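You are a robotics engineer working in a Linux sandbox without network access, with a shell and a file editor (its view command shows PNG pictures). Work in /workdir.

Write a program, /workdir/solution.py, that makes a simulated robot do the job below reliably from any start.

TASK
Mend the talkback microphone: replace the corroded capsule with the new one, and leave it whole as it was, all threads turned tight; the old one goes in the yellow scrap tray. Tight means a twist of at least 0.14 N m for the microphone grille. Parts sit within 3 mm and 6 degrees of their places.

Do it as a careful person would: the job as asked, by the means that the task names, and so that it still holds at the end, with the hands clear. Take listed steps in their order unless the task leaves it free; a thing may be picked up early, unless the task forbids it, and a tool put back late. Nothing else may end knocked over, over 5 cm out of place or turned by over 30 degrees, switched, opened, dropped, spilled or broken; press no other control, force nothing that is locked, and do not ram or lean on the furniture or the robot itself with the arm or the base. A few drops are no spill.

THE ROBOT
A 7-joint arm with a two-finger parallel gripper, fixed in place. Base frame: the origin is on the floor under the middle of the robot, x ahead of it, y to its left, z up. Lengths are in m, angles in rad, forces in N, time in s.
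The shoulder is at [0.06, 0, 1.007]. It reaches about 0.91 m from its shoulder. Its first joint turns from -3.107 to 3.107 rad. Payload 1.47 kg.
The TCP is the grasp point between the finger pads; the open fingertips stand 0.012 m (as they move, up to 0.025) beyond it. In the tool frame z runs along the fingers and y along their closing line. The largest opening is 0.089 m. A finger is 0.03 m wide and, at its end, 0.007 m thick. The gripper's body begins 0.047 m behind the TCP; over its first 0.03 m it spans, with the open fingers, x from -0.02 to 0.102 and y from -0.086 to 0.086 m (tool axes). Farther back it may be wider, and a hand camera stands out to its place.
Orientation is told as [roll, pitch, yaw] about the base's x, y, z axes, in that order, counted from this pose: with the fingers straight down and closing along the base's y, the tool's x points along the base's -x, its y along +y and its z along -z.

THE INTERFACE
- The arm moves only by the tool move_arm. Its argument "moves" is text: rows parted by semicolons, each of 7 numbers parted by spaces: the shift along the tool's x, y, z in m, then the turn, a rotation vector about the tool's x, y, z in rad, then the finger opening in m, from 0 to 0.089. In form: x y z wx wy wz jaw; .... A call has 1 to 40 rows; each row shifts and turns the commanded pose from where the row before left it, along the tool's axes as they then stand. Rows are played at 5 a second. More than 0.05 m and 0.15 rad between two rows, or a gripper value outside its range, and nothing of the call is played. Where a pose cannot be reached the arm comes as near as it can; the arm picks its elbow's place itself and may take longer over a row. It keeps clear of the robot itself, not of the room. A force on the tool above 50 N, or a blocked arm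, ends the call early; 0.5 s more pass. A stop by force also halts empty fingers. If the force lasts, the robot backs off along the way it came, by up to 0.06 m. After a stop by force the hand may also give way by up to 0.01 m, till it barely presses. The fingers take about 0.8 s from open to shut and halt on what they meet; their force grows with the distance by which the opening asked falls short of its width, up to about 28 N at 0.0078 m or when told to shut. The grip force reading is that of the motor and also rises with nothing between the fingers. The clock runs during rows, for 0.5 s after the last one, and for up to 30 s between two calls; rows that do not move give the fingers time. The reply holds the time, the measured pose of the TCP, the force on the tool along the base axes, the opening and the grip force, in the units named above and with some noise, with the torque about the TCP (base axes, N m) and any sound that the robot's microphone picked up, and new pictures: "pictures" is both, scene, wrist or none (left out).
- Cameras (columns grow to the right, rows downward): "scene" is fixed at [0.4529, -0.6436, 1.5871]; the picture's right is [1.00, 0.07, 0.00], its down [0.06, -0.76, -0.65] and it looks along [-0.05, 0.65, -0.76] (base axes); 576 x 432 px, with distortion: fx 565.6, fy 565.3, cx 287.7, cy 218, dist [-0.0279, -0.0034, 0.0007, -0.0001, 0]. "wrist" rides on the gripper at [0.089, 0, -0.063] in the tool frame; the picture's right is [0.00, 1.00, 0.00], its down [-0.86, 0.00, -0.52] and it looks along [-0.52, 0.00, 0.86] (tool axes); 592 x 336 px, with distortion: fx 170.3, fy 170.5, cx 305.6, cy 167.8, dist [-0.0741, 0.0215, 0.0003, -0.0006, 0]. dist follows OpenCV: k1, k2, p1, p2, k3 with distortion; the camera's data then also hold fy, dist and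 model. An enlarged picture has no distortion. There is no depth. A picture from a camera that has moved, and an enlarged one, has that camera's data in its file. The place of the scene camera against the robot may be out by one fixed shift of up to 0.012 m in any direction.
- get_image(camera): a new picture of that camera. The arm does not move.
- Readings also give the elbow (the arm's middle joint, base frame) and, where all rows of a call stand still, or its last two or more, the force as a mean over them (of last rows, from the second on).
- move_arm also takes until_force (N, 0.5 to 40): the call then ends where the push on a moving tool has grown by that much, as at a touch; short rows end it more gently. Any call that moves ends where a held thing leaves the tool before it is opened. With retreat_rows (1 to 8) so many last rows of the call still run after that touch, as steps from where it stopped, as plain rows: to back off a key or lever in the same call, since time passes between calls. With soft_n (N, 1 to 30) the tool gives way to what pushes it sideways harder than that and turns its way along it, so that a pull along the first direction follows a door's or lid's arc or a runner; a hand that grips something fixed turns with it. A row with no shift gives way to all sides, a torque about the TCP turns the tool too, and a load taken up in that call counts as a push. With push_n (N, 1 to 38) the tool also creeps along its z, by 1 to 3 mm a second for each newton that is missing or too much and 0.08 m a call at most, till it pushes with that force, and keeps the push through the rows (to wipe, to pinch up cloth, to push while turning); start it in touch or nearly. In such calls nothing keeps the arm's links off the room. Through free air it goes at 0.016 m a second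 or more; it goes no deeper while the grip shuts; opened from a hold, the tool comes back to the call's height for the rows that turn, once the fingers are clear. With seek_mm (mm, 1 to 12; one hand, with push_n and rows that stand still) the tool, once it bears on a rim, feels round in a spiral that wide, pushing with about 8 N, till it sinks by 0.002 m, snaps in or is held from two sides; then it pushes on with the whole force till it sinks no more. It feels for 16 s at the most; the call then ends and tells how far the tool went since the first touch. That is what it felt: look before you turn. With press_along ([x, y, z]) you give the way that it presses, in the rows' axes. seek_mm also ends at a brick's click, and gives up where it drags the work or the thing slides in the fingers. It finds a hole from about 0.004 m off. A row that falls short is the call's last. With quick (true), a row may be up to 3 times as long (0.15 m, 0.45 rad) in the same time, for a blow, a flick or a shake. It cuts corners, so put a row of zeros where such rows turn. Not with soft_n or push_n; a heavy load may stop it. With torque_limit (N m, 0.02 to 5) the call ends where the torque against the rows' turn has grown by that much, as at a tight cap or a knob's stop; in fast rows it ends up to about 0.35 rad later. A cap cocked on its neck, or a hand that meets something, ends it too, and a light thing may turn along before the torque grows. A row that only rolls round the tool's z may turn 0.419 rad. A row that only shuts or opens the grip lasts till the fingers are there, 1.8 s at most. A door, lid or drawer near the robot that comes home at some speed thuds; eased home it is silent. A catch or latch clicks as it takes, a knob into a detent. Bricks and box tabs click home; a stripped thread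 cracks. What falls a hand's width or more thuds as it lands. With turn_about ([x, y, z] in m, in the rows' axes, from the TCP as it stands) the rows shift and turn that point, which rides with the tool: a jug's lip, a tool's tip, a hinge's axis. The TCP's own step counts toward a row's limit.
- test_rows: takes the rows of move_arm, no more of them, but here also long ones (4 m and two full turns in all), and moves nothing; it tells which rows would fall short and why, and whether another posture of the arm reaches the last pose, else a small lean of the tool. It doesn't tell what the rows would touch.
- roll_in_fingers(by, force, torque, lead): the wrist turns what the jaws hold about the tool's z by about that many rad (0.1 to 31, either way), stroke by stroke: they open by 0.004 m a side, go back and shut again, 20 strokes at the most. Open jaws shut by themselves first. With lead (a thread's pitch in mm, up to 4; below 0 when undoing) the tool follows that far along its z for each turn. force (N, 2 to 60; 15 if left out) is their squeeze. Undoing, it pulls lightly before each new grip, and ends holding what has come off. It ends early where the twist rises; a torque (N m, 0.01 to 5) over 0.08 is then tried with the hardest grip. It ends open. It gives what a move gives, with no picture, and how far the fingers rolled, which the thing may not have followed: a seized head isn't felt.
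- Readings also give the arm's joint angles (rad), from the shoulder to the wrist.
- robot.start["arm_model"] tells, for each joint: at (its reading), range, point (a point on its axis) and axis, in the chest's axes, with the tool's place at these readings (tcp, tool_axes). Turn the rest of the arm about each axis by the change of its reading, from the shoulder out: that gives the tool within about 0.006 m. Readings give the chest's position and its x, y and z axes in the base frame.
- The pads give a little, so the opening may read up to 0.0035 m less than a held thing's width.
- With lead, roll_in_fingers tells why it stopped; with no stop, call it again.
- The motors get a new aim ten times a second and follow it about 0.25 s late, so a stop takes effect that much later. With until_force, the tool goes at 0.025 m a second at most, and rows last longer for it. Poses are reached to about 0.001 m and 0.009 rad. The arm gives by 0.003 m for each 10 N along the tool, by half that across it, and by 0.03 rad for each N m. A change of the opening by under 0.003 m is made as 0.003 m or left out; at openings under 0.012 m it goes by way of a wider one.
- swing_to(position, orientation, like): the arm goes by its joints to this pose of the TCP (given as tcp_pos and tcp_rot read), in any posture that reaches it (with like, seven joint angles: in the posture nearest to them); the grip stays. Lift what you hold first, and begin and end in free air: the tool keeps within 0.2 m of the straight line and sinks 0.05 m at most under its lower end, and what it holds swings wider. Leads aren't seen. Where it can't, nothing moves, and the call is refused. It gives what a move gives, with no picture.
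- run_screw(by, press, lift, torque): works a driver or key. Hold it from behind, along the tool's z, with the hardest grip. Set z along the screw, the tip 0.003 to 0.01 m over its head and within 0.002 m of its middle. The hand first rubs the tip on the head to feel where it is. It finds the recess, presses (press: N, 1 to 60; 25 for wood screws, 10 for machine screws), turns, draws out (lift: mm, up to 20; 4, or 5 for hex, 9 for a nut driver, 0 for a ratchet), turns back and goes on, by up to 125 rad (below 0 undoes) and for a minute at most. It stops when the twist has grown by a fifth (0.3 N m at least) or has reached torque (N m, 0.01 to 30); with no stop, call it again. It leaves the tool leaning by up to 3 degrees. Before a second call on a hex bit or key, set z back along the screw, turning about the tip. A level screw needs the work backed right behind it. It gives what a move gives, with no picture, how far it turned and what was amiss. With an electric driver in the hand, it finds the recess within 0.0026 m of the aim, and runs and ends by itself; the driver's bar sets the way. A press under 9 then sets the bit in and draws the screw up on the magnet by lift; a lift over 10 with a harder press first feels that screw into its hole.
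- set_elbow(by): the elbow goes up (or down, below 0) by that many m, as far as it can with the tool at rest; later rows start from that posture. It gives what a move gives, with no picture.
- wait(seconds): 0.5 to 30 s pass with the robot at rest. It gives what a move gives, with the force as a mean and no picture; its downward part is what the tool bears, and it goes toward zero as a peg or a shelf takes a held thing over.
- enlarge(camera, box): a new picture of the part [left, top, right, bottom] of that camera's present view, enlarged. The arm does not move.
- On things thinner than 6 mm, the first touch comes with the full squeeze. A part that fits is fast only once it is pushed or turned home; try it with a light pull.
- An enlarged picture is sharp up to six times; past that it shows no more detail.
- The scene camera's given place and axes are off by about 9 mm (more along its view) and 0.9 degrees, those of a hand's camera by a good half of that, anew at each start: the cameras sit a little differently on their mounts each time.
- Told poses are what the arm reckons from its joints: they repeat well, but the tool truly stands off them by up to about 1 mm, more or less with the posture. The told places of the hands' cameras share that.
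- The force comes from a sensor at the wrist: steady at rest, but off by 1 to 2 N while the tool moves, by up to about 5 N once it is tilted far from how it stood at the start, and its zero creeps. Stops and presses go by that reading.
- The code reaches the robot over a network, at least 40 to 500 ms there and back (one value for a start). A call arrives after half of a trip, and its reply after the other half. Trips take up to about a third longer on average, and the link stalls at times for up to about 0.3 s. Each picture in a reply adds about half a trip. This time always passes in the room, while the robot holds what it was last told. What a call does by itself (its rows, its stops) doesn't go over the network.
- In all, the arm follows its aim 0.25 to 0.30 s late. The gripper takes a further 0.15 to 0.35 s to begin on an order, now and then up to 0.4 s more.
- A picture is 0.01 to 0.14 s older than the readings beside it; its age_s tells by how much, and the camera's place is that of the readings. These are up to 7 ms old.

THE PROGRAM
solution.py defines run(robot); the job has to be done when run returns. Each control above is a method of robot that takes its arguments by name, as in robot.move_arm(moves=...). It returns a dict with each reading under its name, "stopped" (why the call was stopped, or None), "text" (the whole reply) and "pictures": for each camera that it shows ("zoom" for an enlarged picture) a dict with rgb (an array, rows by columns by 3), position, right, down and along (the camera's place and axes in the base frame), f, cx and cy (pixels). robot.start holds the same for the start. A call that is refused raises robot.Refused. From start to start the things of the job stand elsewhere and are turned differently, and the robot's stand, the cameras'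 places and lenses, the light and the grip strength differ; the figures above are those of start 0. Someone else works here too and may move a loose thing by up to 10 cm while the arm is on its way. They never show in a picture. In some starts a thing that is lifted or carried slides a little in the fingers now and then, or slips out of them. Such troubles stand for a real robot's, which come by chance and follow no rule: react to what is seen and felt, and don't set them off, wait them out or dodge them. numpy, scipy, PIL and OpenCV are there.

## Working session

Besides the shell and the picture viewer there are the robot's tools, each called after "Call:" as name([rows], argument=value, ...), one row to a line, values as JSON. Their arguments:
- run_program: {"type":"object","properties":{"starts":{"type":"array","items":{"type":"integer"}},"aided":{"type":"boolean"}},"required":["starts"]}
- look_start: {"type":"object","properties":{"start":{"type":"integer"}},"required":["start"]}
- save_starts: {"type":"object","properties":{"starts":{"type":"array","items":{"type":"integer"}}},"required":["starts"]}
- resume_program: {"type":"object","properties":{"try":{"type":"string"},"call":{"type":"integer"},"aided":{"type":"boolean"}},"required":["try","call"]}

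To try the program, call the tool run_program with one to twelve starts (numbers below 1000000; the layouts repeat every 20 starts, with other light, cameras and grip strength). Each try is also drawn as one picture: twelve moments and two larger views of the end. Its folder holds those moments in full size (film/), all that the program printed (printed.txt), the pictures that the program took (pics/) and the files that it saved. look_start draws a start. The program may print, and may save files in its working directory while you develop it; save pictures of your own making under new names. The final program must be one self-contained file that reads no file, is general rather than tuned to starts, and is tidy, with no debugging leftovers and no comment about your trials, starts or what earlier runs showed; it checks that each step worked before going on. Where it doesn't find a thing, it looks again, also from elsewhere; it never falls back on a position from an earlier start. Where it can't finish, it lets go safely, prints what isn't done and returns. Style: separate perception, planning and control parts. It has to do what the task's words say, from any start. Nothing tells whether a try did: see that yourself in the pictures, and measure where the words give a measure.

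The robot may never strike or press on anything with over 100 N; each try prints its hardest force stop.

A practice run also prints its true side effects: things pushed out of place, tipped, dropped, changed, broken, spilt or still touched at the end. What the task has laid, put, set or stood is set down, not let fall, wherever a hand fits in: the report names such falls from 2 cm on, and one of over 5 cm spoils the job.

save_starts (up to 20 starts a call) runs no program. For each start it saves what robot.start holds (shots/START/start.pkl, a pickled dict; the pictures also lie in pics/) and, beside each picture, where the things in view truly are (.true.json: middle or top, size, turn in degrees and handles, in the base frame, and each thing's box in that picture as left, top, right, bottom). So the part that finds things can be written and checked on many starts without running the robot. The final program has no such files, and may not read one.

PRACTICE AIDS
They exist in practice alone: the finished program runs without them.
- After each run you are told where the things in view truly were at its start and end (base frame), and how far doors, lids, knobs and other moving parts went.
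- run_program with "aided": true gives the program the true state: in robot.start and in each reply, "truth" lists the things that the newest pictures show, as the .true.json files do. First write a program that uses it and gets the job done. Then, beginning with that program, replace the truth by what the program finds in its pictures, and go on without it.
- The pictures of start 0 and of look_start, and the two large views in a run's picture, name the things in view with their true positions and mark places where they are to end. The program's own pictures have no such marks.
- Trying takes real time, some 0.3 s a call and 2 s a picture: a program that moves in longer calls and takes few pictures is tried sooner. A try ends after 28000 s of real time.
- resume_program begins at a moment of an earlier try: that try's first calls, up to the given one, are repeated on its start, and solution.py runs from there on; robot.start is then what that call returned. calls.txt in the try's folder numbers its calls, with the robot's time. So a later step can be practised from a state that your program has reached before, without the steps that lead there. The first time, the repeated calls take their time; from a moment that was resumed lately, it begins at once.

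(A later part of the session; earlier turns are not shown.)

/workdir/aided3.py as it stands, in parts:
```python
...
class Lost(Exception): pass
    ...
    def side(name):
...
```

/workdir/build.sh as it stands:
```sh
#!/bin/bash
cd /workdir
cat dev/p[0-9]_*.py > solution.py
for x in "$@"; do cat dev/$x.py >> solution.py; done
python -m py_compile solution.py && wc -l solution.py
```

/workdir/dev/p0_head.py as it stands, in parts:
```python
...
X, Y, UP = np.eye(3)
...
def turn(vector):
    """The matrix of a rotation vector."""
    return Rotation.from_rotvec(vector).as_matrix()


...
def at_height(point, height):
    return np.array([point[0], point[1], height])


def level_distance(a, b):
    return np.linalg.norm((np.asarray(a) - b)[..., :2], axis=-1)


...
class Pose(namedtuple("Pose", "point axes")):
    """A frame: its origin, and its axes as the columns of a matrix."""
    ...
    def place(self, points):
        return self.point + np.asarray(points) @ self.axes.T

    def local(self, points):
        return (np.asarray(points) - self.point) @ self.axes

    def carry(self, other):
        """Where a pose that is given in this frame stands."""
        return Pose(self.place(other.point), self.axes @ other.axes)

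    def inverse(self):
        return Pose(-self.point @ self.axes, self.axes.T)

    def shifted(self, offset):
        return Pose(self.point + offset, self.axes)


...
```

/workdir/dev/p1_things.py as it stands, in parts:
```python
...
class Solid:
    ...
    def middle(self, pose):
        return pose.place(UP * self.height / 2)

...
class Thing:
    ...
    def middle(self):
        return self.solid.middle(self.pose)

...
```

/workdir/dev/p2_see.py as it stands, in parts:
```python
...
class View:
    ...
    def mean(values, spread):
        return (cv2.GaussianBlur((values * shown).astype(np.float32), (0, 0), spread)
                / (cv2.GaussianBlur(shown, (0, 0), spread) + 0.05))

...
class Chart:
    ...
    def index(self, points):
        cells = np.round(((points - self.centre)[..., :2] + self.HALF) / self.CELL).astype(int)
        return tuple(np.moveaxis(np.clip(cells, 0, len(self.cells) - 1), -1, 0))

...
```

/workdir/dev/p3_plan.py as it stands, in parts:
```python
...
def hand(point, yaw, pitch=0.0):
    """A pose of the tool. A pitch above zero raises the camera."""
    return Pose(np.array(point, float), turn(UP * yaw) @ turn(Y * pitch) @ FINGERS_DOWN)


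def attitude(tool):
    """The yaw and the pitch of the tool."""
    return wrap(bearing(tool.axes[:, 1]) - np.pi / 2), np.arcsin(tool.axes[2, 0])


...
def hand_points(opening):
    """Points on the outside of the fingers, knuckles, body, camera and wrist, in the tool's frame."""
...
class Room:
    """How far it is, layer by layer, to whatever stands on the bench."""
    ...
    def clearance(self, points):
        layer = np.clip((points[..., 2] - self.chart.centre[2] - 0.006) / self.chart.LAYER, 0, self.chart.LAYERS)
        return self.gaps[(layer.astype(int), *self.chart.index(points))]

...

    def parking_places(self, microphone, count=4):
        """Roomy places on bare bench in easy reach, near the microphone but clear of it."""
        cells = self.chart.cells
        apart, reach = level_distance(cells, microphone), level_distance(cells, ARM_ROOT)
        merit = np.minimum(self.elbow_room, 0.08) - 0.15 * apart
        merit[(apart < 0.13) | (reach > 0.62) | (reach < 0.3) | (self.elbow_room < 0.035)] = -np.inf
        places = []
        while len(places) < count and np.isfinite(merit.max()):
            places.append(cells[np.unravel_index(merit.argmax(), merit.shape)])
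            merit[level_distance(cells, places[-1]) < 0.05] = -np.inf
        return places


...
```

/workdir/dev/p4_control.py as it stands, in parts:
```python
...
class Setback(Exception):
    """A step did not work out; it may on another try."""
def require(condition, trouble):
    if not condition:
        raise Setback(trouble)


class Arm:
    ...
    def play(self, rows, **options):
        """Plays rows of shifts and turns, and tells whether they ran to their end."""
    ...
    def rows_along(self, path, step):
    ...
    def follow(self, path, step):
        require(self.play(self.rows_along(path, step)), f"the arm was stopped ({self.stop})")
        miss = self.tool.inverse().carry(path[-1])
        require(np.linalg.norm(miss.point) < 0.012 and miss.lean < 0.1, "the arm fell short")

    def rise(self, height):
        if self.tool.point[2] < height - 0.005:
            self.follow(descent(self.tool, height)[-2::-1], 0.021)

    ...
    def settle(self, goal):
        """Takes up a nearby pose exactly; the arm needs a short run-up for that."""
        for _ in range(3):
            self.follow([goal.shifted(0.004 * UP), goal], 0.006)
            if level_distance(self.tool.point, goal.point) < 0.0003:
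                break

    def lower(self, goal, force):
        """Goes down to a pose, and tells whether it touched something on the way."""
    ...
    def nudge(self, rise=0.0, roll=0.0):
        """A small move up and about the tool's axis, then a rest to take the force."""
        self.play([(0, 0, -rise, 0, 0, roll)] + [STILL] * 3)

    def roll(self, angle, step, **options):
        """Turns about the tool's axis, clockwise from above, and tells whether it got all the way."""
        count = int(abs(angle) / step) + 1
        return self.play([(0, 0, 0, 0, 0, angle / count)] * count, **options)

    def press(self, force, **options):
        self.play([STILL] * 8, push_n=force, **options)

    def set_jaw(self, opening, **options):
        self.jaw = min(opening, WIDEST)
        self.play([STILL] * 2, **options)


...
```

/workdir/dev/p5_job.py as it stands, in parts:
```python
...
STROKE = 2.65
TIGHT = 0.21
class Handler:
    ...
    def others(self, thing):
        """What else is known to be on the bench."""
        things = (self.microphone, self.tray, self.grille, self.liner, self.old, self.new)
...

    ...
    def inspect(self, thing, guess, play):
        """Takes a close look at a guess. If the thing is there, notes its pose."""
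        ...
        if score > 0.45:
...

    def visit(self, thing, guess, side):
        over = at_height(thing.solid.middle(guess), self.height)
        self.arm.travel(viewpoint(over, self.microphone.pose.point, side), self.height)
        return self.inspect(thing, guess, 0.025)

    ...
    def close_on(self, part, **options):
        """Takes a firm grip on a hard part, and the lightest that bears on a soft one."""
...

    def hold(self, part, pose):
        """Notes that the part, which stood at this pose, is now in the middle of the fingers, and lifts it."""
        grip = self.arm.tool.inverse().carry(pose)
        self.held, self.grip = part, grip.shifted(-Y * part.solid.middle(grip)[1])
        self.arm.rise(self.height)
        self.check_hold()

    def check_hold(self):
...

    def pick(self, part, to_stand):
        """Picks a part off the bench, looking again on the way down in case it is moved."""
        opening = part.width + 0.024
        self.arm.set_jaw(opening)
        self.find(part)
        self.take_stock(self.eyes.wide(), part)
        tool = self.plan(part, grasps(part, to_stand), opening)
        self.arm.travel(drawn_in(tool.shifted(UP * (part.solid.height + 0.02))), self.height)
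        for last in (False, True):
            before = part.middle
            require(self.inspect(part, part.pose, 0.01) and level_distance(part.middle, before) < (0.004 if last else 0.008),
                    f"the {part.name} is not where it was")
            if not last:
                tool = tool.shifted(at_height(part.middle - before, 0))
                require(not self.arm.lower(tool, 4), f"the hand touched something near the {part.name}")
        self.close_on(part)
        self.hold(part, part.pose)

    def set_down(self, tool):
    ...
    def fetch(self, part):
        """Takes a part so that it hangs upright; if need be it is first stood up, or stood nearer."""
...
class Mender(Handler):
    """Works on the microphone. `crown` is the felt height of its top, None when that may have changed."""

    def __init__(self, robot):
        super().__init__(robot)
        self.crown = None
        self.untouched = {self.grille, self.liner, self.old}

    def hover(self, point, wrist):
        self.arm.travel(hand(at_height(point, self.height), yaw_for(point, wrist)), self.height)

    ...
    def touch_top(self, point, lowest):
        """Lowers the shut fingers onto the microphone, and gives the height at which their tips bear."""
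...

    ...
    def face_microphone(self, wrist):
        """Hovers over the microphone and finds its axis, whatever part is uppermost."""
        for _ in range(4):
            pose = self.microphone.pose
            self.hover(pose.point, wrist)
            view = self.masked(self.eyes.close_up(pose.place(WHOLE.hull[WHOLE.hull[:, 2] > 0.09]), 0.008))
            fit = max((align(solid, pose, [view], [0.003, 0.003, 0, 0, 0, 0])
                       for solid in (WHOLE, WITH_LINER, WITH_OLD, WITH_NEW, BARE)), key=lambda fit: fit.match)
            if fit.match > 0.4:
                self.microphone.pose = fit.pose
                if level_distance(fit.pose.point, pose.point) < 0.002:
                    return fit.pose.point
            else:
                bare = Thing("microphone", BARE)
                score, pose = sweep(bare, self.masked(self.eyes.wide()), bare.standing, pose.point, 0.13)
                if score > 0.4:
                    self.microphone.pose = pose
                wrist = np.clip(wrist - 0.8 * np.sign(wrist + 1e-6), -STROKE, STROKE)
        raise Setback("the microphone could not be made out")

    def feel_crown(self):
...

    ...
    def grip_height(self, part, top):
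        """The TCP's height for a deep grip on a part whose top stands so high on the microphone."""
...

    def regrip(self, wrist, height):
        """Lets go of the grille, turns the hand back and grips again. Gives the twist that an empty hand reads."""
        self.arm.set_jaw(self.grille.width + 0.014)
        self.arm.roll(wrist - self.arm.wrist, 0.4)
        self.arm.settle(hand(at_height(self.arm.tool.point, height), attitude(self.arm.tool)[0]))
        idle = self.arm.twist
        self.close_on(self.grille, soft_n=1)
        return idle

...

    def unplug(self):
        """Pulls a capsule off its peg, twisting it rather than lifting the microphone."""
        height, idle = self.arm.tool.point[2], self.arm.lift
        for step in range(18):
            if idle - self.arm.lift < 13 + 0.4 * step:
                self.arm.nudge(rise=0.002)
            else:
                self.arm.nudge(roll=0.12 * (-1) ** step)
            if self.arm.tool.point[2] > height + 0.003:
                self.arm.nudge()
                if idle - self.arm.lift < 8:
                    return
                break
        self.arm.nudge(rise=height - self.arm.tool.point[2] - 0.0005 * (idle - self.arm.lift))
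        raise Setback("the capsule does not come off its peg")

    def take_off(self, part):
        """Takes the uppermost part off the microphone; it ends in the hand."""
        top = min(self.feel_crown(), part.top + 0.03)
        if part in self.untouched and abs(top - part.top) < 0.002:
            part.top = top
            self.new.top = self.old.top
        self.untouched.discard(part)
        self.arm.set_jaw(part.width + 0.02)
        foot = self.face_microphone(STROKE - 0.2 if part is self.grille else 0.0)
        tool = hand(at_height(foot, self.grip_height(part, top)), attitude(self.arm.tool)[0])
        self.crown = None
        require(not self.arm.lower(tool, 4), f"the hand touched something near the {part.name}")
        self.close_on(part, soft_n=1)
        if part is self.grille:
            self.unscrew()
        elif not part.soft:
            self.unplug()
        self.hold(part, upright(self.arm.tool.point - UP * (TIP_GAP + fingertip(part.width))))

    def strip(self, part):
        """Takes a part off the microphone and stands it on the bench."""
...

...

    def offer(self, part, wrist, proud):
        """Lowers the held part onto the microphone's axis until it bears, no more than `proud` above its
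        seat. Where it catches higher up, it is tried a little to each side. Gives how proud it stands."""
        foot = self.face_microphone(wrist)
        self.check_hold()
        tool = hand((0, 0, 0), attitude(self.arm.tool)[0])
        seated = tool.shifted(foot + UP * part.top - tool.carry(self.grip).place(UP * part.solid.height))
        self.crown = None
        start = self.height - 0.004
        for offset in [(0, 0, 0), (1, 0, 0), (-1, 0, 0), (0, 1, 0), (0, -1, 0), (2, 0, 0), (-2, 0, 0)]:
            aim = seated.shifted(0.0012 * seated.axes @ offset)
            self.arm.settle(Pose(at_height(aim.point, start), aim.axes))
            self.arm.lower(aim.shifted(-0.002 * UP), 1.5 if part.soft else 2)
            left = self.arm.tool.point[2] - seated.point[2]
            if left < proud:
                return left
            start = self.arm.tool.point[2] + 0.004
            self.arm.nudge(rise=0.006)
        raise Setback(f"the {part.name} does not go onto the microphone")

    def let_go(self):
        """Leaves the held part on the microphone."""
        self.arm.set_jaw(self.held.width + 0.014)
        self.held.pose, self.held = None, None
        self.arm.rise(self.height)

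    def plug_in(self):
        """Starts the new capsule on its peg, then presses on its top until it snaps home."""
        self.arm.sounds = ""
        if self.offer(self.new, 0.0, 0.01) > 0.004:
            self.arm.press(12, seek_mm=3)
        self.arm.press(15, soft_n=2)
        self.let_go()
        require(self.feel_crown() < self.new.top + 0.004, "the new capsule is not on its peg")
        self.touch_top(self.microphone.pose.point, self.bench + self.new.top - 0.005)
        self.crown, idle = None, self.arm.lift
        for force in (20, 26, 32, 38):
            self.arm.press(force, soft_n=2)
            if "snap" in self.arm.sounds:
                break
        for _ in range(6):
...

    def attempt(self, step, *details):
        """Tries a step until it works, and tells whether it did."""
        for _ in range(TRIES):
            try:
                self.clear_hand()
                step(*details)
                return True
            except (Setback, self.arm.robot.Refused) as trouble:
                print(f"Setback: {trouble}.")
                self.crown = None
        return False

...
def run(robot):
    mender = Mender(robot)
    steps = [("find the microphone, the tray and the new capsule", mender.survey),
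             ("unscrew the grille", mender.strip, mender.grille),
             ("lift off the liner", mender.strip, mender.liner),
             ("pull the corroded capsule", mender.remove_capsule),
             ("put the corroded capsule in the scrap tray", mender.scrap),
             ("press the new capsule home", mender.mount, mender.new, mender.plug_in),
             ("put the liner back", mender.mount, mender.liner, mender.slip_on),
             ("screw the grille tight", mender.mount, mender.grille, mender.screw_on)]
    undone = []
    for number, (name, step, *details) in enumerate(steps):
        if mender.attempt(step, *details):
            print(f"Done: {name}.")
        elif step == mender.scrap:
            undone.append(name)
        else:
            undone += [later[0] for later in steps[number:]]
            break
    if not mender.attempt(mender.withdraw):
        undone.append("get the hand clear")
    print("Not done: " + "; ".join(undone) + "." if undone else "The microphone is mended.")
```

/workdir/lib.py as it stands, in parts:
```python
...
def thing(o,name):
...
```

```bash
cd /workdir && cp -r dev dev_bak1 && python - <<'EOF'
import re
def sub(path, old, new):
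    s=open(path).read(); assert s.count(old)==1,(path,old,s.count(old)); open(path,'w').write(s.replace(old,new))
c='dev/p4_control.py'
sub(c,'''        require(self.play(self.rows_along(path, step)), f"the arm was stopped ({self.stop})")
        miss = self.tool.inverse().carry(path[-1])
        require(np.linalg.norm(miss.point) < 0.012 and miss.lean < 0.1, "the arm fell short")
''','''        """Goes along a path and makes up for what is missing at its end, as it is after a press."""
        for _ in range(3):
            require(self.play(self.rows_along(path, step)), f"the arm was stopped ({self.stop})")
            path, miss = path[-1:], self.tool.inverse().carry(path[-1])
            if np.linalg.norm(miss.point) < 0.004:
                break
        require(np.linalg.norm(miss.point) < 0.012 and miss.lean < 0.1, "the arm fell short")
''')
sub(c,'''        for _ in range(3):
            self.follow([goal.shifted(0.004 * UP), goal], 0.006)''','''        for _ in range(5):
            self.follow([goal.shifted(0.004 * UP), goal], 0.006)''')
p='dev/p3_plan.py'
sub(p,'''    def parking_places(self''','''    def quarter_turn(self, tool, wrist, opening):
        """A quarter turn about the tool's axis that the hand and the last joint have room for, or None."""
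        for angle in np.array([-1, 1]) * np.copysign(np.pi / 2, wrist):
            swept = [tool.place(hand_points(opening) @ turn(UP * share * angle).T) for share in np.linspace(0, 1, 7)]
            if abs(wrist + angle) < 2.7 and self.clearance(np.array(swept)).min() > 0.012:
                return angle
        return None

    def parking_places(self''')
j='dev/p5_job.py'
sub(j,'''    def hold(self, part, pose):
        """Notes that the part, which stood at this pose, is now in the middle of the fingers, and lifts it."""
        grip = self.arm.tool.inverse().carry(pose)
        self.held, self.grip = part, grip.shifted(-Y * part.solid.middle(grip)[1])
''','''    def squared(self, part, pose):
        """Where a part that had this pose is once the fingers have closed on it."""
        return pose.shifted(-self.arm.tool.axes[:, 1] * self.arm.tool.local(part.solid.middle(pose))[1])

    def grip_across(self, part, angle, **options):
        """Grips once more at another angle, so that part and hand are in line both ways."""
        self.arm.set_jaw(part.width + 0.012)
        self.arm.roll(angle, 0.4)
        self.close_on(part, **options)

    def hold(self, part, pose):
        """Notes that the part, which had this pose, is now in the fingers, and lifts it."""
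        self.held, self.grip = part, self.arm.tool.inverse().carry(self.squared(part, pose))
''')
sub(j,'''        for last in (False, True):
            before = part.middle
            require(self.inspect(part, part.pose, 0.01) and level_distance(part.middle, before) < (0.004 if last else 0.008),
                    f"the {part.name} is not where it was")
            if not last:
                tool = tool.shifted(at_height(part.middle - before, 0))
                require(not self.arm.lower(tool, 4), f"the hand touched something near the {part.name}")
        self.close_on(part)
        self.hold(part, part.pose)
''','''        tool = tool.shifted(self.confirm(part, 0.008))
        require(not self.arm.lower(tool, 4), f"the hand touched something near the {part.name}")
        pose = part.pose
        self.confirm(part, 0.004)
        self.close_on(part)
        angle = Room(self.chart, self.others(part)).quarter_turn(self.arm.tool, self.arm.wrist, part.width + 0.012)
        if to_stand and angle and pose.axis @ tool.axis < -0.99 and pose.lean < 0.1:
            pose = self.squared(part, pose)
            self.grip_across(part, angle)
        self.hold(part, pose)
''')
sub(j,'''    def visit(self, thing, guess, side):''','''    def confirm(self, thing, tolerance):
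        """Makes sure that a thing is still in its place, and gives the small shift that was seen."""
        before = thing.middle
        require(self.inspect(thing, thing.pose, 0.012) and level_distance(thing.middle, before) < tolerance,
                f"the {thing.name} is not where it was")
        return at_height(thing.middle - before, 0)

    def visit(self, thing, guess, side):''')
sub(j,'''    """Works on the microphone. `crown` is the felt height of its top, None when that may have changed."""
''','''    """Works on the microphone. `crown` is the felt height of its top, None when that may have changed;
    `bias` leads from its axis as the camera sees it to its axis as the fingers feel it."""
''')
sub(j,'''        self.crown = None
        self.untouched =''','''        self.crown, self.bias = None, np.zeros(3)
        self.untouched =''')
sub(j,'''            if fit.match > 0.4:
                self.microphone.pose = fit.pose
                if level_distance(fit.pose.point, pose.point) < 0.002:
                    return fit.pose.point
''','''            if fit.match > 0.4:
                if level_distance(fit.pose.point, pose.point) < 0.0015:
                    return pose.point + self.bias
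                self.microphone.pose = fit.pose
''')
s=open(j).read()
a=s.index('    def regrip(self'); b=s.index('    def unplug(self')
s=s[:a]+'''    def seize(self, part, top, wrist):
        """Grips a part on the microphone, yielding to its axis. Gives the twist that the empty hand read."""
        self.arm.set_jaw(part.width + 0.02)
        foot = self.face_microphone(wrist)
        tool = hand(at_height(foot, self.grip_height(part, top)), attitude(self.arm.tool)[0])
        self.crown = None
        require(not self.arm.lower(tool, 4), f"the hand touched something near the {part.name}")
        idle = self.arm.twist
        self.close_on(part, soft_n=1)
        return idle

    def note_axis(self, points):
        self.bias = at_height(np.mean(points, 0) - self.microphone.pose.point, 0)

    def regrip(self, wrist, height):
        """Lets go of the grille, turns the hand back and grips again. Gives the twist that the empty hand read."""
        axis = self.arm.tool.point
        self.arm.set_jaw(self.grille.width + 0.014)
        self.arm.roll(wrist - self.arm.wrist, 0.4)
        self.arm.follow([hand(at_height(axis, height), attitude(self.arm.tool)[0])], 0.006)
        idle = self.arm.twist
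        self.close_on(self.grille, soft_n=1)
        return idle

    def follows_pull(self, rise):
        """Whether what is gripped comes along with a light pull; if not, the pull is eased."""
        height = self.arm.tool.point[2]
        self.arm.nudge(rise=rise)
        if self.arm.tool.point[2] > height + 0.4 * rise:
            return True
        self.arm.nudge(rise=-rise)
        return False

    def unscrew(self):
        """Turns the grille, stroke by stroke, until it follows a light pull."""
        centres = []
        for _ in range(9):
            self.arm.roll(-STROKE - self.arm.wrist, 0.14, soft_n=2)
            centres.append(self.arm.tool.point)
            if self.follows_pull(0.004):
                return self.note_axis(centres)
            self.regrip(STROKE, centres[-1][2])
        raise Setback("the grille does not come off its thread")

'''+s[b:]
a=s.index('        self.arm.set_jaw(part.width + 0.02)\n        foot = self.face_microphone(STROKE'); b=s.index('        if part is self.grille:\n            self.unscrew()')
s=s[:a]+'        self.seize(part, top, STROKE - 0.2 if part is self.grille else 0.0)\n'+s[b:]
a=s.index('    def offer(self'); b=s.index('    def attempt(self')
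s=s[:a]+'''    def offer(self, part, wrist, proud):
        """Lowers the held part onto the microphone's axis until it bears, no more than `proud` above its
        seat. Where it catches higher up, it is tried a little to each side. Gives how proud it stands."""
        foot = self.face_microphone(wrist)
        self.check_hold()
        tool = hand((0, 0, 0), attitude(self.arm.tool)[0])
        seated = tool.shifted(foot + UP * part.top - tool.carry(self.grip).place(UP * part.solid.height))
        self.crown, force = None, 1.5 if part.soft else 2
        caught = self.arm.lower(seated.shifted(UP * (part.below + part.solid.height - part.top + 0.004)), force)
        for offset in [(0, 0, 0), (1, 0, 0), (-1, 0, 0), (0, 1, 0), (0, -1, 0), (2, 0, 0), (-2, 0, 0)]:
            aim = seated.shifted(0.0012 * seated.axes @ offset)
            if caught:
                self.arm.nudge(rise=0.005)
            self.arm.settle(Pose(at_height(aim.point, self.arm.tool.point[2]), aim.axes))
            caught = self.arm.lower(aim.shifted(-0.002 * UP), force)
            left = self.arm.tool.point[2] - seated.point[2]
            if left < proud:
                return left
        raise Setback(f"the {part.name} does not go onto the microphone")

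    def let_go(self, part):
        """Leaves a part on the microphone."""
        self.arm.set_jaw(part.width + 0.016)
        part.pose = self.held = None
        self.arm.rise(self.height)

    def plug_in(self):
        """Starts the new capsule on its peg, feeling for the peg if it bears on its end."""
        if self.offer(self.new, 0.0, 0.01) > 0.004:
            self.arm.press(12, seek_mm=3)
        self.arm.press(12, soft_n=2)

    def slip_on(self):
        self.offer(self.liner, 0.0, 0.024)

    def screw_on(self):
        """Runs the grille down its thread until the twist rises."""
        self.offer(self.grille, 0.2 - STROKE, 0.022)
        self.held = None
        for _ in range(8):
            if not self.arm.roll(STROKE - self.arm.wrist, 0.14, push_n=4, soft_n=2, torque_limit=0.1):
                return
            self.regrip(-STROKE, self.grip_height(self.grille, self.grille.top + 0.005))

    def mount(self, part, put_on, tolerance):
        """Puts a part on the microphone and feels that it is seated. If it sits askew, it first comes off again."""
        if not -0.003 < self.feel_crown() - part.top < tolerance:
            self.strip(part)
            part.pose = part.pose or self.microphone.pose
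            self.fetch(part)
            put_on()
            self.let_go(part)
            require(-0.003 < self.feel_crown() - part.top < tolerance, f"the {part.name} is not seated")

    def press_home(self):
        """Presses on the new capsule, harder and harder until it snaps home, and tries it with a light pull."""
        self.touch_top(self.face_microphone(-0.8), self.bench + self.new.top - 0.005)
        self.crown, self.arm.sounds, idle = None, "", self.arm.lift
        for force in (20, 26, 32, 38):
            if "snap" not in self.arm.sounds:
                self.arm.press(force, soft_n=2)
        for _ in range(6):
            if "snap" not in self.arm.sounds and self.arm.lift - idle < 43:
                self.arm.nudge(rise=-0.0015)
        self.arm.rise(self.height)
        self.seize(self.new, self.new.top, -0.8)
        self.grip_across(self.new, np.pi / 2, soft_n=1)
        self.note_axis([self.arm.tool.point])
        loose = self.follows_pull(0.002)
        self.let_go(self.new)
        require(not loose and self.feel_crown() < self.new.top + 0.002, "the new capsule is not home")

    def tighten(self):
        """Turns the grille in small steps until it takes more than the twist that counts as tight."""
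        idle = self.seize(self.grille, self.grille.top, -STROKE)
        for _ in range(150):
            if self.arm.wrist > STROKE:
                idle = self.regrip(-STROKE, self.arm.tool.point[2])
            self.arm.nudge(roll=0.05 if self.arm.twist - idle > 0.08 else 0.12)
            if self.arm.twist - idle >= TIGHT:
                print(f"The grille is tight at {self.arm.twist - idle:.2f} N m.")
                return self.let_go(self.grille)
        raise Setback("the grille does not tighten")

'''+s[b:]
s=s.replace('''             ("press the new capsule home", mender.mount, mender.new, mender.plug_in),
             ("put the liner back", mender.mount, mender.liner, mender.slip_on),
             ("screw the grille tight", mender.mount, mender.grille, mender.screw_on)]''','''             ("set the new capsule on its peg", mender.mount, mender.new, mender.plug_in, 0.004),
             ("press the new capsule home", mender.press_home),
             ("put the liner back", mender.mount, mender.liner, mender.slip_on, 0.002),
             ("screw the grille on", mender.mount, mender.grille, mender.screw_on, 0.0015),
             ("turn the grille tight", mender.tighten)]''')
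open(j,'w').write(s)
EOF
./build.sh debug_tail
```

```text
1573 solution.py
```

Call:
run_program(starts=[220,221,222,223,231,236], aided=true)

```text
start 220: the program ran to its end; ended at 581 s after 271 calls; force stops 0; side effects: none; picture: runs/019_start220/film.png
truly, at the start (base frame, m): talkback microphone middle [0.45, -0.223, 0.916], turned -105.0 degrees; new capsule middle [0.552, -0.311, 0.865], turned -19.0 degrees; microphone grille middle [0.45, -0.223, 0.996], turned -105.0 degrees; yellow scrap tray top [0.615, -0.134, 0.854], turned -135.0 degrees
truly, at the end (base frame, m): talkback microphone middle [0.45, -0.223, 0.916], turned -105.0 degrees; microphone grille middle [0.45, -0.223, 0.996], turned 64.0 degrees; corroded capsule middle [0.616, -0.133, 0.869], turned -104.0 degrees; yellow scrap tray top [0.616, -0.134, 0.854], turned -135.0 degrees; yellow scrap tray middle [0.616, -0.134, 0.862], turned -135.0 degrees; vacuum tube middle [0.694, -0.31, 0.884], turned -135.0 degrees; pickup bobbin middle [0.587, -0.417, 0.858], turned 35.0 degrees; vacuum tube middle [0.726, -0.278, 0.884], turned -135.0 degrees; pickup bobbin middle [0.516, -0.488, 0.858], turned 49.0 degrees; vacuum tube middle [0.759, -0.245, 0.884], turned -135.0 degrees; tube holder block middle [0.743, -0.261, 0.86], turned -45.0 degrees; pickup winder reset button middle [0.66, -0.497, 0.924], slid to -0.0 (shut 0.0, open 0.003); pickup winder start button middle [0.632, -0.525, 0.924], slid to -0.0 (shut 0.0, open 0.003); tube tester test button middle [0.764, -0.403, 0.934], slid to -0.0 (shut 0.0, open 0.003); vacuum tube middle [0.791, -0.213, 0.884], turned -135.0 degrees; copper wire spool middle [0.442, -0.562, 0.87], turned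 -45.0 degrees
truly, parts that move: pickup winder reset button slides from 0 (shut) to 3 (open) mm: -0 at the start, -0 to -0 on the way, -0 at the end; pickup winder start button slides from 0 (shut) to 3 (open) mm: -0 at the start, -0 to -0 on the way, -0 at the end; tube tester test button slides from 0 (shut) to 3 (open) mm: -0 at the start, -0 to -0 on the way, -0 at the end; pickup winder turns knob turns from 0 (shut) to 270 (open) degrees: 0 at the start, 0 to 0 on the way, 0 at the end; pickup winder speed knob turns from 0 (shut) to 270 (open) degrees: 0 at the start, 0 to 0 on the way, 0 at the end; tube tester heater knob turns from 0 (shut) to 270 (open) degrees: 0 at the start, 0 to 0 on the way, 0 at the end; pickup winder power switch turns from 0 (shut) to 50 (open) degrees: -0 at the start, -0 to -0 on the way, -0 at the end
The grille is tight at 0.22 N m.
The microphone is mended.
 calls 271 pics 44 t 580.6 cpu 12

start 221: the program ran to its end; ended at 678 s after 344 calls; force stops 0; side effects: none; picture: runs/019_start221/film.png
truly, at the start (base frame, m): talkback microphone middle [0.562, -0.339, 0.916], turned -168.0 degrees; new capsule middle [0.461, -0.407, 0.865], turned -58.0 degrees; microphone grille middle [0.562, -0.339, 0.996], turned -168.0 degrees; yellow scrap tray top [0.686, -0.205, 0.854], turned -135.0 degrees
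truly, at the end (base frame, m): talkback microphone middle [0.562, -0.339, 0.916], turned -167.0 degrees; foam liner middle [0.56, -0.339, 0.994], turned 148.0 degrees; microphone grille middle [0.366, -0.411, 0.878], turned 128.0 degrees; corroded capsule middle [0.684, -0.207, 0.869], turned -153.0 degrees; yellow scrap tray top [0.686, -0.205, 0.854], turned -135.0 degrees; copper wire spool middle [0.513, -0.633, 0.87], turned -45.0 degrees; pickup bobbin middle [0.587, -0.558, 0.858], turned 49.0 degrees; pickup bobbin middle [0.658, -0.488, 0.858], turned 35.0 degrees; cross screwdriver middle [0.446, -0.728, 0.865], turned -35.0 degrees; pickup winder power switch middle [0.592, -0.722, 0.934], turned to -0.0 degrees (shut 0.0, open 50.0); pickup winder speed knob middle [0.633, -0.689, 0.929], turned to 0.0 degrees (shut 0.0, open 270.0); pickup winder start button middle [0.702, -0.596, 0.924], slid to -0.0 (shut 0.0, open 0.003); pickup winder turns knob middle [0.676, -0.647, 0.929], turned to 0.0 degrees (shut 0.0, open 270.0); pickup winder reset button middle [0.731, -0.568, 0.924], slid to -0.0 (shut 0.0, open 0.003)
truly, parts that move: pickup winder reset button slides from 0 (shut) to 3 (open) mm: -0 at the start, -0 to -0 on the way, -0 at the end; pickup winder start button slides from 0 (shut) to 3 (open) mm: -0 at the start, -0 to -0 on the way, -0 at the end; tube tester test button slides from 0 (shut) to 3 (open) mm: -0 at the start, -0 to -0 on the way, -0 at the end; pickup winder turns knob turns from 0 (shut) to 270 (open) degrees: 0 at the start, 0 to 0 on the way, 0 at the end; pickup winder power switch turns from 0 (shut) to 50 (open) degrees: -0 at the start, -0 to -0 on the way, -0 at the end; pickup winder speed knob turns from 0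 (shut) to 270 (open) degrees: 0 at the start, 0 to 0 on the way, 0 at the end; tube tester heater knob turns from 0 (shut) to 270 (open) degrees: 0 at the start, 0 to 0 on the way, 0 at the end
Setback: the part slipped out of the fingers.
Setback: the part slipped out of the fingers.
Setback: the grille is not where it was.
Setback: the grille is not where it was.
Setback: the grille is not where it was.
Setback: the grille is not where it was.
Setback: the grille is not where it was.
Setback: the grille is not where it was.
Not done: screw the grille on; turn the grille tight.
 calls 344 pics 76 t 677.5 cpu 17

start 222: the program ran to its end; ended at 632 s after 332 calls; force stops 0; side effects: none; picture: runs/019_start222/film.png
truly, at the start (base frame, m): talkback microphone middle [0.508, -0.321, 0.916], turned -139.0 degrees; new capsule middle [0.453, -0.406, 0.865], turned -48.0 degrees; microphone grille middle [0.508, -0.321, 0.996], turned -139.0 degrees; yellow scrap tray top [0.651, -0.169, 0.854], turned -135.0 degrees
truly, at the end (base frame, m): talkback microphone middle [0.508, -0.321, 0.916], turned -139.0 degrees; foam liner middle [0.507, -0.321, 0.994], turned -111.0 degrees; microphone grille middle [0.374, -0.352, 0.878], turned -174.0 degrees; corroded capsule middle [0.653, -0.168, 0.869], turned -155.0 degrees; yellow scrap tray top [0.651, -0.17, 0.854], turned -135.0 degrees; pickup bobbin middle [0.552, -0.523, 0.858], turned 49.0 degrees; copper wire spool middle [0.478, -0.597, 0.87], turned -45.0 degrees; pickup bobbin middle [0.622, -0.452, 0.858], turned 35.0 degrees; pickup winder start button middle [0.667, -0.56, 0.924], slid to -0.0 (shut 0.0, open 0.003); pickup winder reset button middle [0.695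, -0.532, 0.924], slid to -0.0 (shut 0.0, open 0.003); pickup winder turns knob middle [0.64, -0.611, 0.929], turned to 0.0 degrees (shut 0.0, open 270.0); pickup winder speed knob middle [0.598, -0.654, 0.929], turned to 0.0 degrees (shut 0.0, open 270.0); pickup winder power switch middle [0.557, -0.687, 0.934], turned to -0.0 degrees (shut 0.0, open 50.0); cross screwdriver middle [0.41, -0.693, 0.865], turned -35.0 degrees; yellow scrap tray middle [0.651, -0.17, 0.862], turned -135.0 degrees; vacuum tube middle [0.729, -0.345, 0.884], turned -135.0 degrees
truly, parts that move: pickup winder reset button slides from 0 (shut) to 3 (open) mm: -0 at the start, -0 to -0 on the way, -0 at the end; pickup winder start button slides from 0 (shut) to 3 (open) mm: -0 at the start, -0 to -0 on the way, -0 at the end; tube tester test button slides from 0 (shut) to 3 (open) mm: -0 at the start, -0 to -0 on the way, -0 at the end; pickup winder turns knob turns from 0 (shut) to 270 (open) degrees: 0 at the start, 0 to 0 on the way, 0 at the end; pickup winder speed knob turns from 0 (shut) to 270 (open) degrees: 0 at the start, 0 to 0 on the way, 0 at the end; pickup winder power switch turns from 0 (shut) to 50 (open) degrees: -0 at the start, -0 to -0 on the way, -0 at the end; tube tester heater knob turns from 0 (shut) to 270 (open) degrees: 0 at the start, 0 to 0 on the way, 0 at the end
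Setback: the part slipped out of the fingers.
Setback: the grille is not where it was.
Setback: the grille is not where it was.
Setback: the grille is not where it was.
Setback: the grille is not where it was.
Setback: the grille is not where it was.
Setback: the grille is not where it was.
Not done: screw the grille on; turn the grille tight.
 calls 332 pics 71 t 631.5 cpu 20

start 223: the program ran to its end; ended at 607 s after 311 calls; force stops 0; side effects: none; picture: runs/019_start223/film.png
truly, at the start (base frame, m): talkback microphone middle [0.644, -0.215, 0.916], turned -135.0 degrees; new capsule middle [0.529, -0.323, 0.865], turned -87.0 degrees; microphone grille middle [0.644, -0.215, 0.996], turned -135.0 degrees; yellow scrap tray top [0.721, -0.099, 0.854], turned -135.0 degrees
truly, at the end (base frame, m): talkback microphone middle [0.644, -0.215, 0.916], turned -135.0 degrees; foam liner middle [0.645, -0.214, 0.994], turned 175.0 degrees; microphone grille middle [0.504, -0.216, 0.878], turned 137.0 degrees; corroded capsule middle [0.721, -0.099, 0.869], turned -158.0 degrees; yellow scrap tray top [0.722, -0.099, 0.854], turned -135.0 degrees; yellow scrap tray middle [0.722, -0.099, 0.862], turned -135.0 degrees; pickup bobbin middle [0.693, -0.382, 0.858], turned 35.0 degrees; pickup bobbin middle [0.622, -0.452, 0.858], turned 49.0 degrees; vacuum tube middle [0.8, -0.275, 0.884], turned -135.0 degrees; copper wire spool middle [0.548, -0.527, 0.87], turned -45.0 degrees; vacuum tube middle [0.832, -0.242, 0.884], turned -135.0 degrees; pickup winder reset button middle [0.766, -0.461, 0.924], slid to -0.0 (shut 0.0, open 0.003); pickup winder start button middle [0.738, -0.49, 0.924], slid to -0.0 (shut 0.0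, open 0.003); pickup winder turns knob middle [0.711, -0.541, 0.929], turned to 0.0 degrees (shut 0.0, open 270.0); vacuum tube middle [0.865, -0.21, 0.884], turned -135.0 degrees; tube holder block middle [0.849, -0.226, 0.86], turned -45.0 degrees
truly, parts that move: tube tester test button slides from 0 (shut) to 3 (open) mm: -0 at the start, -0 to -0 on the way, -0 at the end; pickup winder reset button slides from 0 (shut) to 3 (open) mm: -0 at the start, -0 to -0 on the way, -0 at the end; pickup winder start button slides from 0 (shut) to 3 (open) mm: -0 at the start, -0 to -0 on the way, -0 at the end; tube tester heater knob turns from 0 (shut) to 270 (open) degrees: 0 at the start, 0 to 0 on the way, 0 at the end; pickup winder turns knob turns from 0 (shut) to 270 (open) degrees: 0 at the start, 0 to 0 on the way, 0 at the end; pickup winder speed knob turns from 0 (shut) to 270 (open) degrees: 0 at the start, 0 to 0 on the way, 0 at the end; pickup winder power switch turns from 0 (shut) to 50 (open) degrees: -0 at the start, -0 to -0 on the way, -0 at the end; tube tester power switch turns from 0 (shut) to 50 (open) degrees: -0 at the start, -0 to -0 on the way, -0 at the end
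Setback: the grille is not where it was.
Setback: the grille is not where it was.
Setback: the grille is not where it was.
Setback: the grille is not where it was.
Setback: the grille is not where it was.
Setback: the grille is not where it was.
Not done: screw the grille on; turn the grille tight.
 calls 311 pics 66 t 607.2 cpu 16

start 231: the program ran to its end; ended at 676 s after 346 calls; force stops 0; side effects: none; picture: runs/019_start231/film.png
truly, at the start (base frame, m): talkback microphone middle [0.484, -0.211, 0.916], turned -114.0 degrees; new capsule middle [0.321, -0.413, 0.865], turned -28.0 degrees; microphone grille middle [0.484, -0.211, 0.996], turned -114.0 degrees; yellow scrap tray top [0.615, -0.134, 0.854], turned -135.0 degrees
truly, at the end (base frame, m): talkback microphone middle [0.484, -0.211, 0.916], turned -114.0 degrees; microphone grille middle [0.484, -0.211, 0.996], turned -82.0 degrees; corroded capsule middle [0.608, -0.13, 0.869], turned -111.0 degrees; yellow scrap tray top [0.616, -0.134, 0.854], turned -135.0 degrees; yellow scrap tray middle [0.616, -0.134, 0.862], turned -135.0 degrees; vacuum tube middle [0.694, -0.31, 0.884], turned -135.0 degrees; vacuum tube middle [0.726, -0.278, 0.884], turned -135.0 degrees; pickup bobbin middle [0.587, -0.417, 0.858], turned 35.0 degrees; vacuum tube middle [0.759, -0.245, 0.884], turned -135.0 degrees; tube holder block middle [0.743, -0.261, 0.86], turned -45.0 degrees; pickup bobbin middle [0.516, -0.488, 0.858], turned 49.0 degrees; tube tester test button middle [0.764, -0.403, 0.934], slid to -0.0 (shut 0.0, open 0.003); vacuum tube middle [0.791, -0.213, 0.884], turned -135.0 degrees; pickup winder reset button middle [0.66, -0.497, 0.924], slid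 to -0.0 (shut 0.0, open 0.003); pickup winder start button middle [0.632, -0.525, 0.924], slid to -0.0 (shut 0.0, open 0.003); tube tester heater knob middle [0.849, -0.325, 0.939], turned to 0.0 degrees (shut 0.0, open 270.0)
truly, parts that move: pickup winder reset button slides from 0 (shut) to 3 (open) mm: -0 at the start, -0 to -0 on the way, -0 at the end; tube tester test button slides from 0 (shut) to 3 (open) mm: -0 at the start, -0 to -0 on the way, -0 at the end; pickup winder start button slides from 0 (shut) to 3 (open) mm: -0 at the start, -0 to -0 on the way, -0 at the end; tube tester heater knob turns from 0 (shut) to 270 (open) degrees: 0 at the start, 0 to 0 on the way, 0 at the end; pickup winder turns knob turns from 0 (shut) to 270 (open) degrees: 0 at the start, 0 to 0 on the way, 0 at the end; pickup winder speed knob turns from 0 (shut) to 270 (open) degrees: 0 at the start, 0 to 0 on the way, 0 at the end; soldering station heat knob turns from 0 (shut) to 270 (open) degrees: 0 at the start, 0 to 0 on the way, 0 at the end; soldering station power switch turns from 0 (shut) to 50 (open) degrees: -0 at the start, -0 to -0 on the way, -0 at the end
Setback: the liner is not where it was.
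Setback: the part slipped out of the fingers.
Setback: the part slipped out of the fingers.
The grille is tight at 0.23 N m.
The microphone is mended.
 calls 346 pics 65 t 675.9 cpu 21

start 236: the program ran to its end; ended at 575 s after 292 calls; force stops 0; side effects: none; picture: runs/019_start236/film.png
truly, at the start (base frame, m): talkback microphone middle [0.593, -0.221, 0.916], turned -163.0 degrees; new capsule middle [0.731, -0.194, 0.865], turned -123.0 degrees; microphone grille middle [0.593, -0.221, 0.996], turned -163.0 degrees; yellow scrap tray top [0.757, -0.063, 0.854], turned -135.0 degrees
truly, at the end (base frame, m): talkback microphone middle [0.593, -0.221, 0.916], turned -163.0 degrees; microphone grille middle [0.593, -0.221, 0.996], turned -74.0 degrees; corroded capsule middle [0.763, -0.068, 0.869], turned -12.0 degrees; yellow scrap tray top [0.757, -0.063, 0.854], turned -135.0 degrees; pickup bobbin middle [0.728, -0.346, 0.858], turned 35.0 degrees; pickup bobbin middle [0.658, -0.417, 0.858], turned 49.0 degrees; vacuum tube middle [0.835, -0.239, 0.884], turned -135.0 degrees; yellow scrap tray middle [0.757, -0.063, 0.862], turned -135.0 degrees; pickup winder reset button middle [0.801, -0.426, 0.924], slid to -0.0 (shut 0.0, open 0.003); pickup winder start button middle [0.773, -0.454, 0.924], slid to -0.0 (shut 0.0, open 0.003); vacuum tube middle [0.868, -0.207, 0.884], turned -135.0 degrees; copper wire spool middle [0.584, -0.491, 0.87], turned -45.0 degrees; pickup winder turns knob middle [0.746, -0.505, 0.929], turned to 0.0 degrees (shut 0.0, open 270.0); tube tester test button middle [0.905, -0.332, 0.934], slid to -0.0 (shut 0.0, open 0.003); vacuum tube middle [0.9, -0.174, 0.884], turned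 -135.0 degrees; tube holder block middle [0.884, -0.191, 0.86], turned -45.0 degrees
truly, parts that move: pickup winder reset button slides from 0 (shut) to 3 (open) mm: -0 at the start, -0 to -0 on the way, -0 at the end; pickup winder start button slides from 0 (shut) to 3 (open) mm: -0 at the start, -0 to -0 on the way, -0 at the end; pickup winder turns knob turns from 0 (shut) to 270 (open) degrees: 0 at the start, 0 to 0 on the way, 0 at the end; tube tester test button slides from 0 (shut) to 3 (open) mm: -0 at the start, -0 to -0 on the way, -0 at the end; pickup winder speed knob turns from 0 (shut) to 270 (open) degrees: 0 at the start, 0 to 0 on the way, 0 at the end; tube tester heater knob turns from 0 (shut) to 270 (open) degrees: 0 at the start, 0 to 0 on the way, 0 at the end
Setback: the part slipped out of the fingers.
The grille is tight at 0.22 N m.
The microphone is mended.
 calls 292 pics 49 t 575.2 cpu 15
```

```bash
cd /workdir; for s in 221 222 223 231 236 220; do echo == $s; grep -n "Setback\|Done\|offer .*left" runs/019_start$s/log.txt | cut -c1-110; done
```

```text
== 221
35:Done: find the microphone, the tray and the new capsule.
93:Done: unscrew the grille.
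130:Done: lift off the liner.
176:Done: pull the corroded capsule.
178:Done: put the corroded capsule in the scrap tray.
211:    offer new capsule left 0.0030 grip [-0.0007 -0.0001  0.0274]
229:Done: set the new capsule on its peg.
275:Done: press the new capsule home.
292:Setback: the part slipped out of the fingers.
323:Setback: the part slipped out of the fingers.
369:    offer liner left 0.0016 grip [ 0.0006 -0.0001  0.0274]
385:Done: put the liner back.
400:Setback: the grille is not where it was.
428:Setback: the grille is not where it was.
456:Setback: the grille is not where it was.
484:Setback: the grille is not where it was.
512:Setback: the grille is not where it was.
540:Setback: the grille is not where it was.
== 222
35:Done: find the microphone, the tray and the new capsule.
93:Done: unscrew the grille.
130:Done: lift off the liner.
175:Done: pull the corroded capsule.
177:Done: put the corroded capsule in the scrap tray.
212:    offer new capsule left 0.0075 grip [ 0.0003 -0.      0.0281]
231:Done: set the new capsule on its peg.
279:Done: press the new capsule home.
296:Setback: the part slipped out of the fingers.
345:    offer liner left -0.0007 grip [0.0001 0.0001 0.0272]
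361:Done: put the liner back.
376:Setback: the grille is not where it was.
404:Setback: the grille is not where it was.
432:Setback: the grille is not where it was.
460:Setback: the grille is not where it was.
488:Setback: the grille is not where it was.
516:Setback: the grille is not where it was.
== 223
35:Done: find the microphone, the tray and the new capsule.
94:Done: unscrew the grille.
131:Done: lift off the liner.
176:Done: pull the corroded capsule.
178:Done: put the corroded capsule in the scrap tray.
212:    offer new capsule left 0.0015 grip [0.0007 0.     0.0278]
230:Done: set the new capsule on its peg.
276:Done: press the new capsule home.
313:    offer liner left 0.0075 grip [-0.0002 -0.      0.0259]
329:Done: put the liner back.
344:Setback: the grille is not where it was.
372:Setback: the grille is not where it was.
400:Setback: the grille is not where it was.
428:Setback: the grille is not where it was.
457:Setback: the grille is not where it was.
485:Setback: the grille is not where it was.
== 231
36:Done: find the microphone, the tray and the new capsule.
94:Done: unscrew the grille.
129:Done: lift off the liner.
174:Done: pull the corroded capsule.
176:Done: put the corroded capsule in the scrap tray.
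236:    offer new capsule left 0.0021 grip [0.     0.     0.0278]
254:Done: set the new capsule on its peg.
301:Done: press the new capsule home.
313:Setback: the liner is not where it was.
348:Setback: the part slipped out of the fingers.
377:Setback: the part slipped out of the fingers.
418:    offer liner left -0.0002 grip [-0.0005  0.      0.0258]
434:Done: put the liner back.
469:    offer grille left 0.0052 grip [ 0.0001 -0.      0.0237]
501:Done: screw the grille on.
520:Done: turn the grille tight.
== 236
35:Done: find the microphone, the tray and the new capsule.
92:Done: unscrew the grille.
128:Done: lift off the liner.
173:Done: pull the corroded capsule.
175:Done: put the corroded capsule in the scrap tray.
207:    offer new capsule left 0.0057 grip [-0.0006 -0.      0.0268]
226:Done: set the new capsule on its peg.
272:Done: press the new capsule home.
288:Setback: the part slipped out of the fingers.
338:    offer liner left 0.0001 grip [-0.0001 -0.0001  0.0266]
354:Done: put the liner back.
389:    offer grille left 0.0078 grip [-0.0006 -0.0002  0.0235]
421:Done: screw the grille on.
437:Done: turn the grille tight.
== 220
35:Done: find the microphone, the tray and the new capsule.
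92:Done: unscrew the grille.
128:Done: lift off the liner.
173:Done: pull the corroded capsule.
175:Done: put the corroded capsule in the scrap tray.
207:    offer new capsule left 0.0063 grip [0.0001 0.0001 0.0283]
226:Done: set the new capsule on its peg.
274:Done: press the new capsule home.
306:    offer liner left -0.0009 grip [ 0.0007 -0.      0.0271]
322:Done: put the liner back.
355:    offer grille left 0.0043 grip [ 0.0002 -0.0001  0.0259]
387:Done: screw the grille on.
405:Done: turn the grille tight.
```

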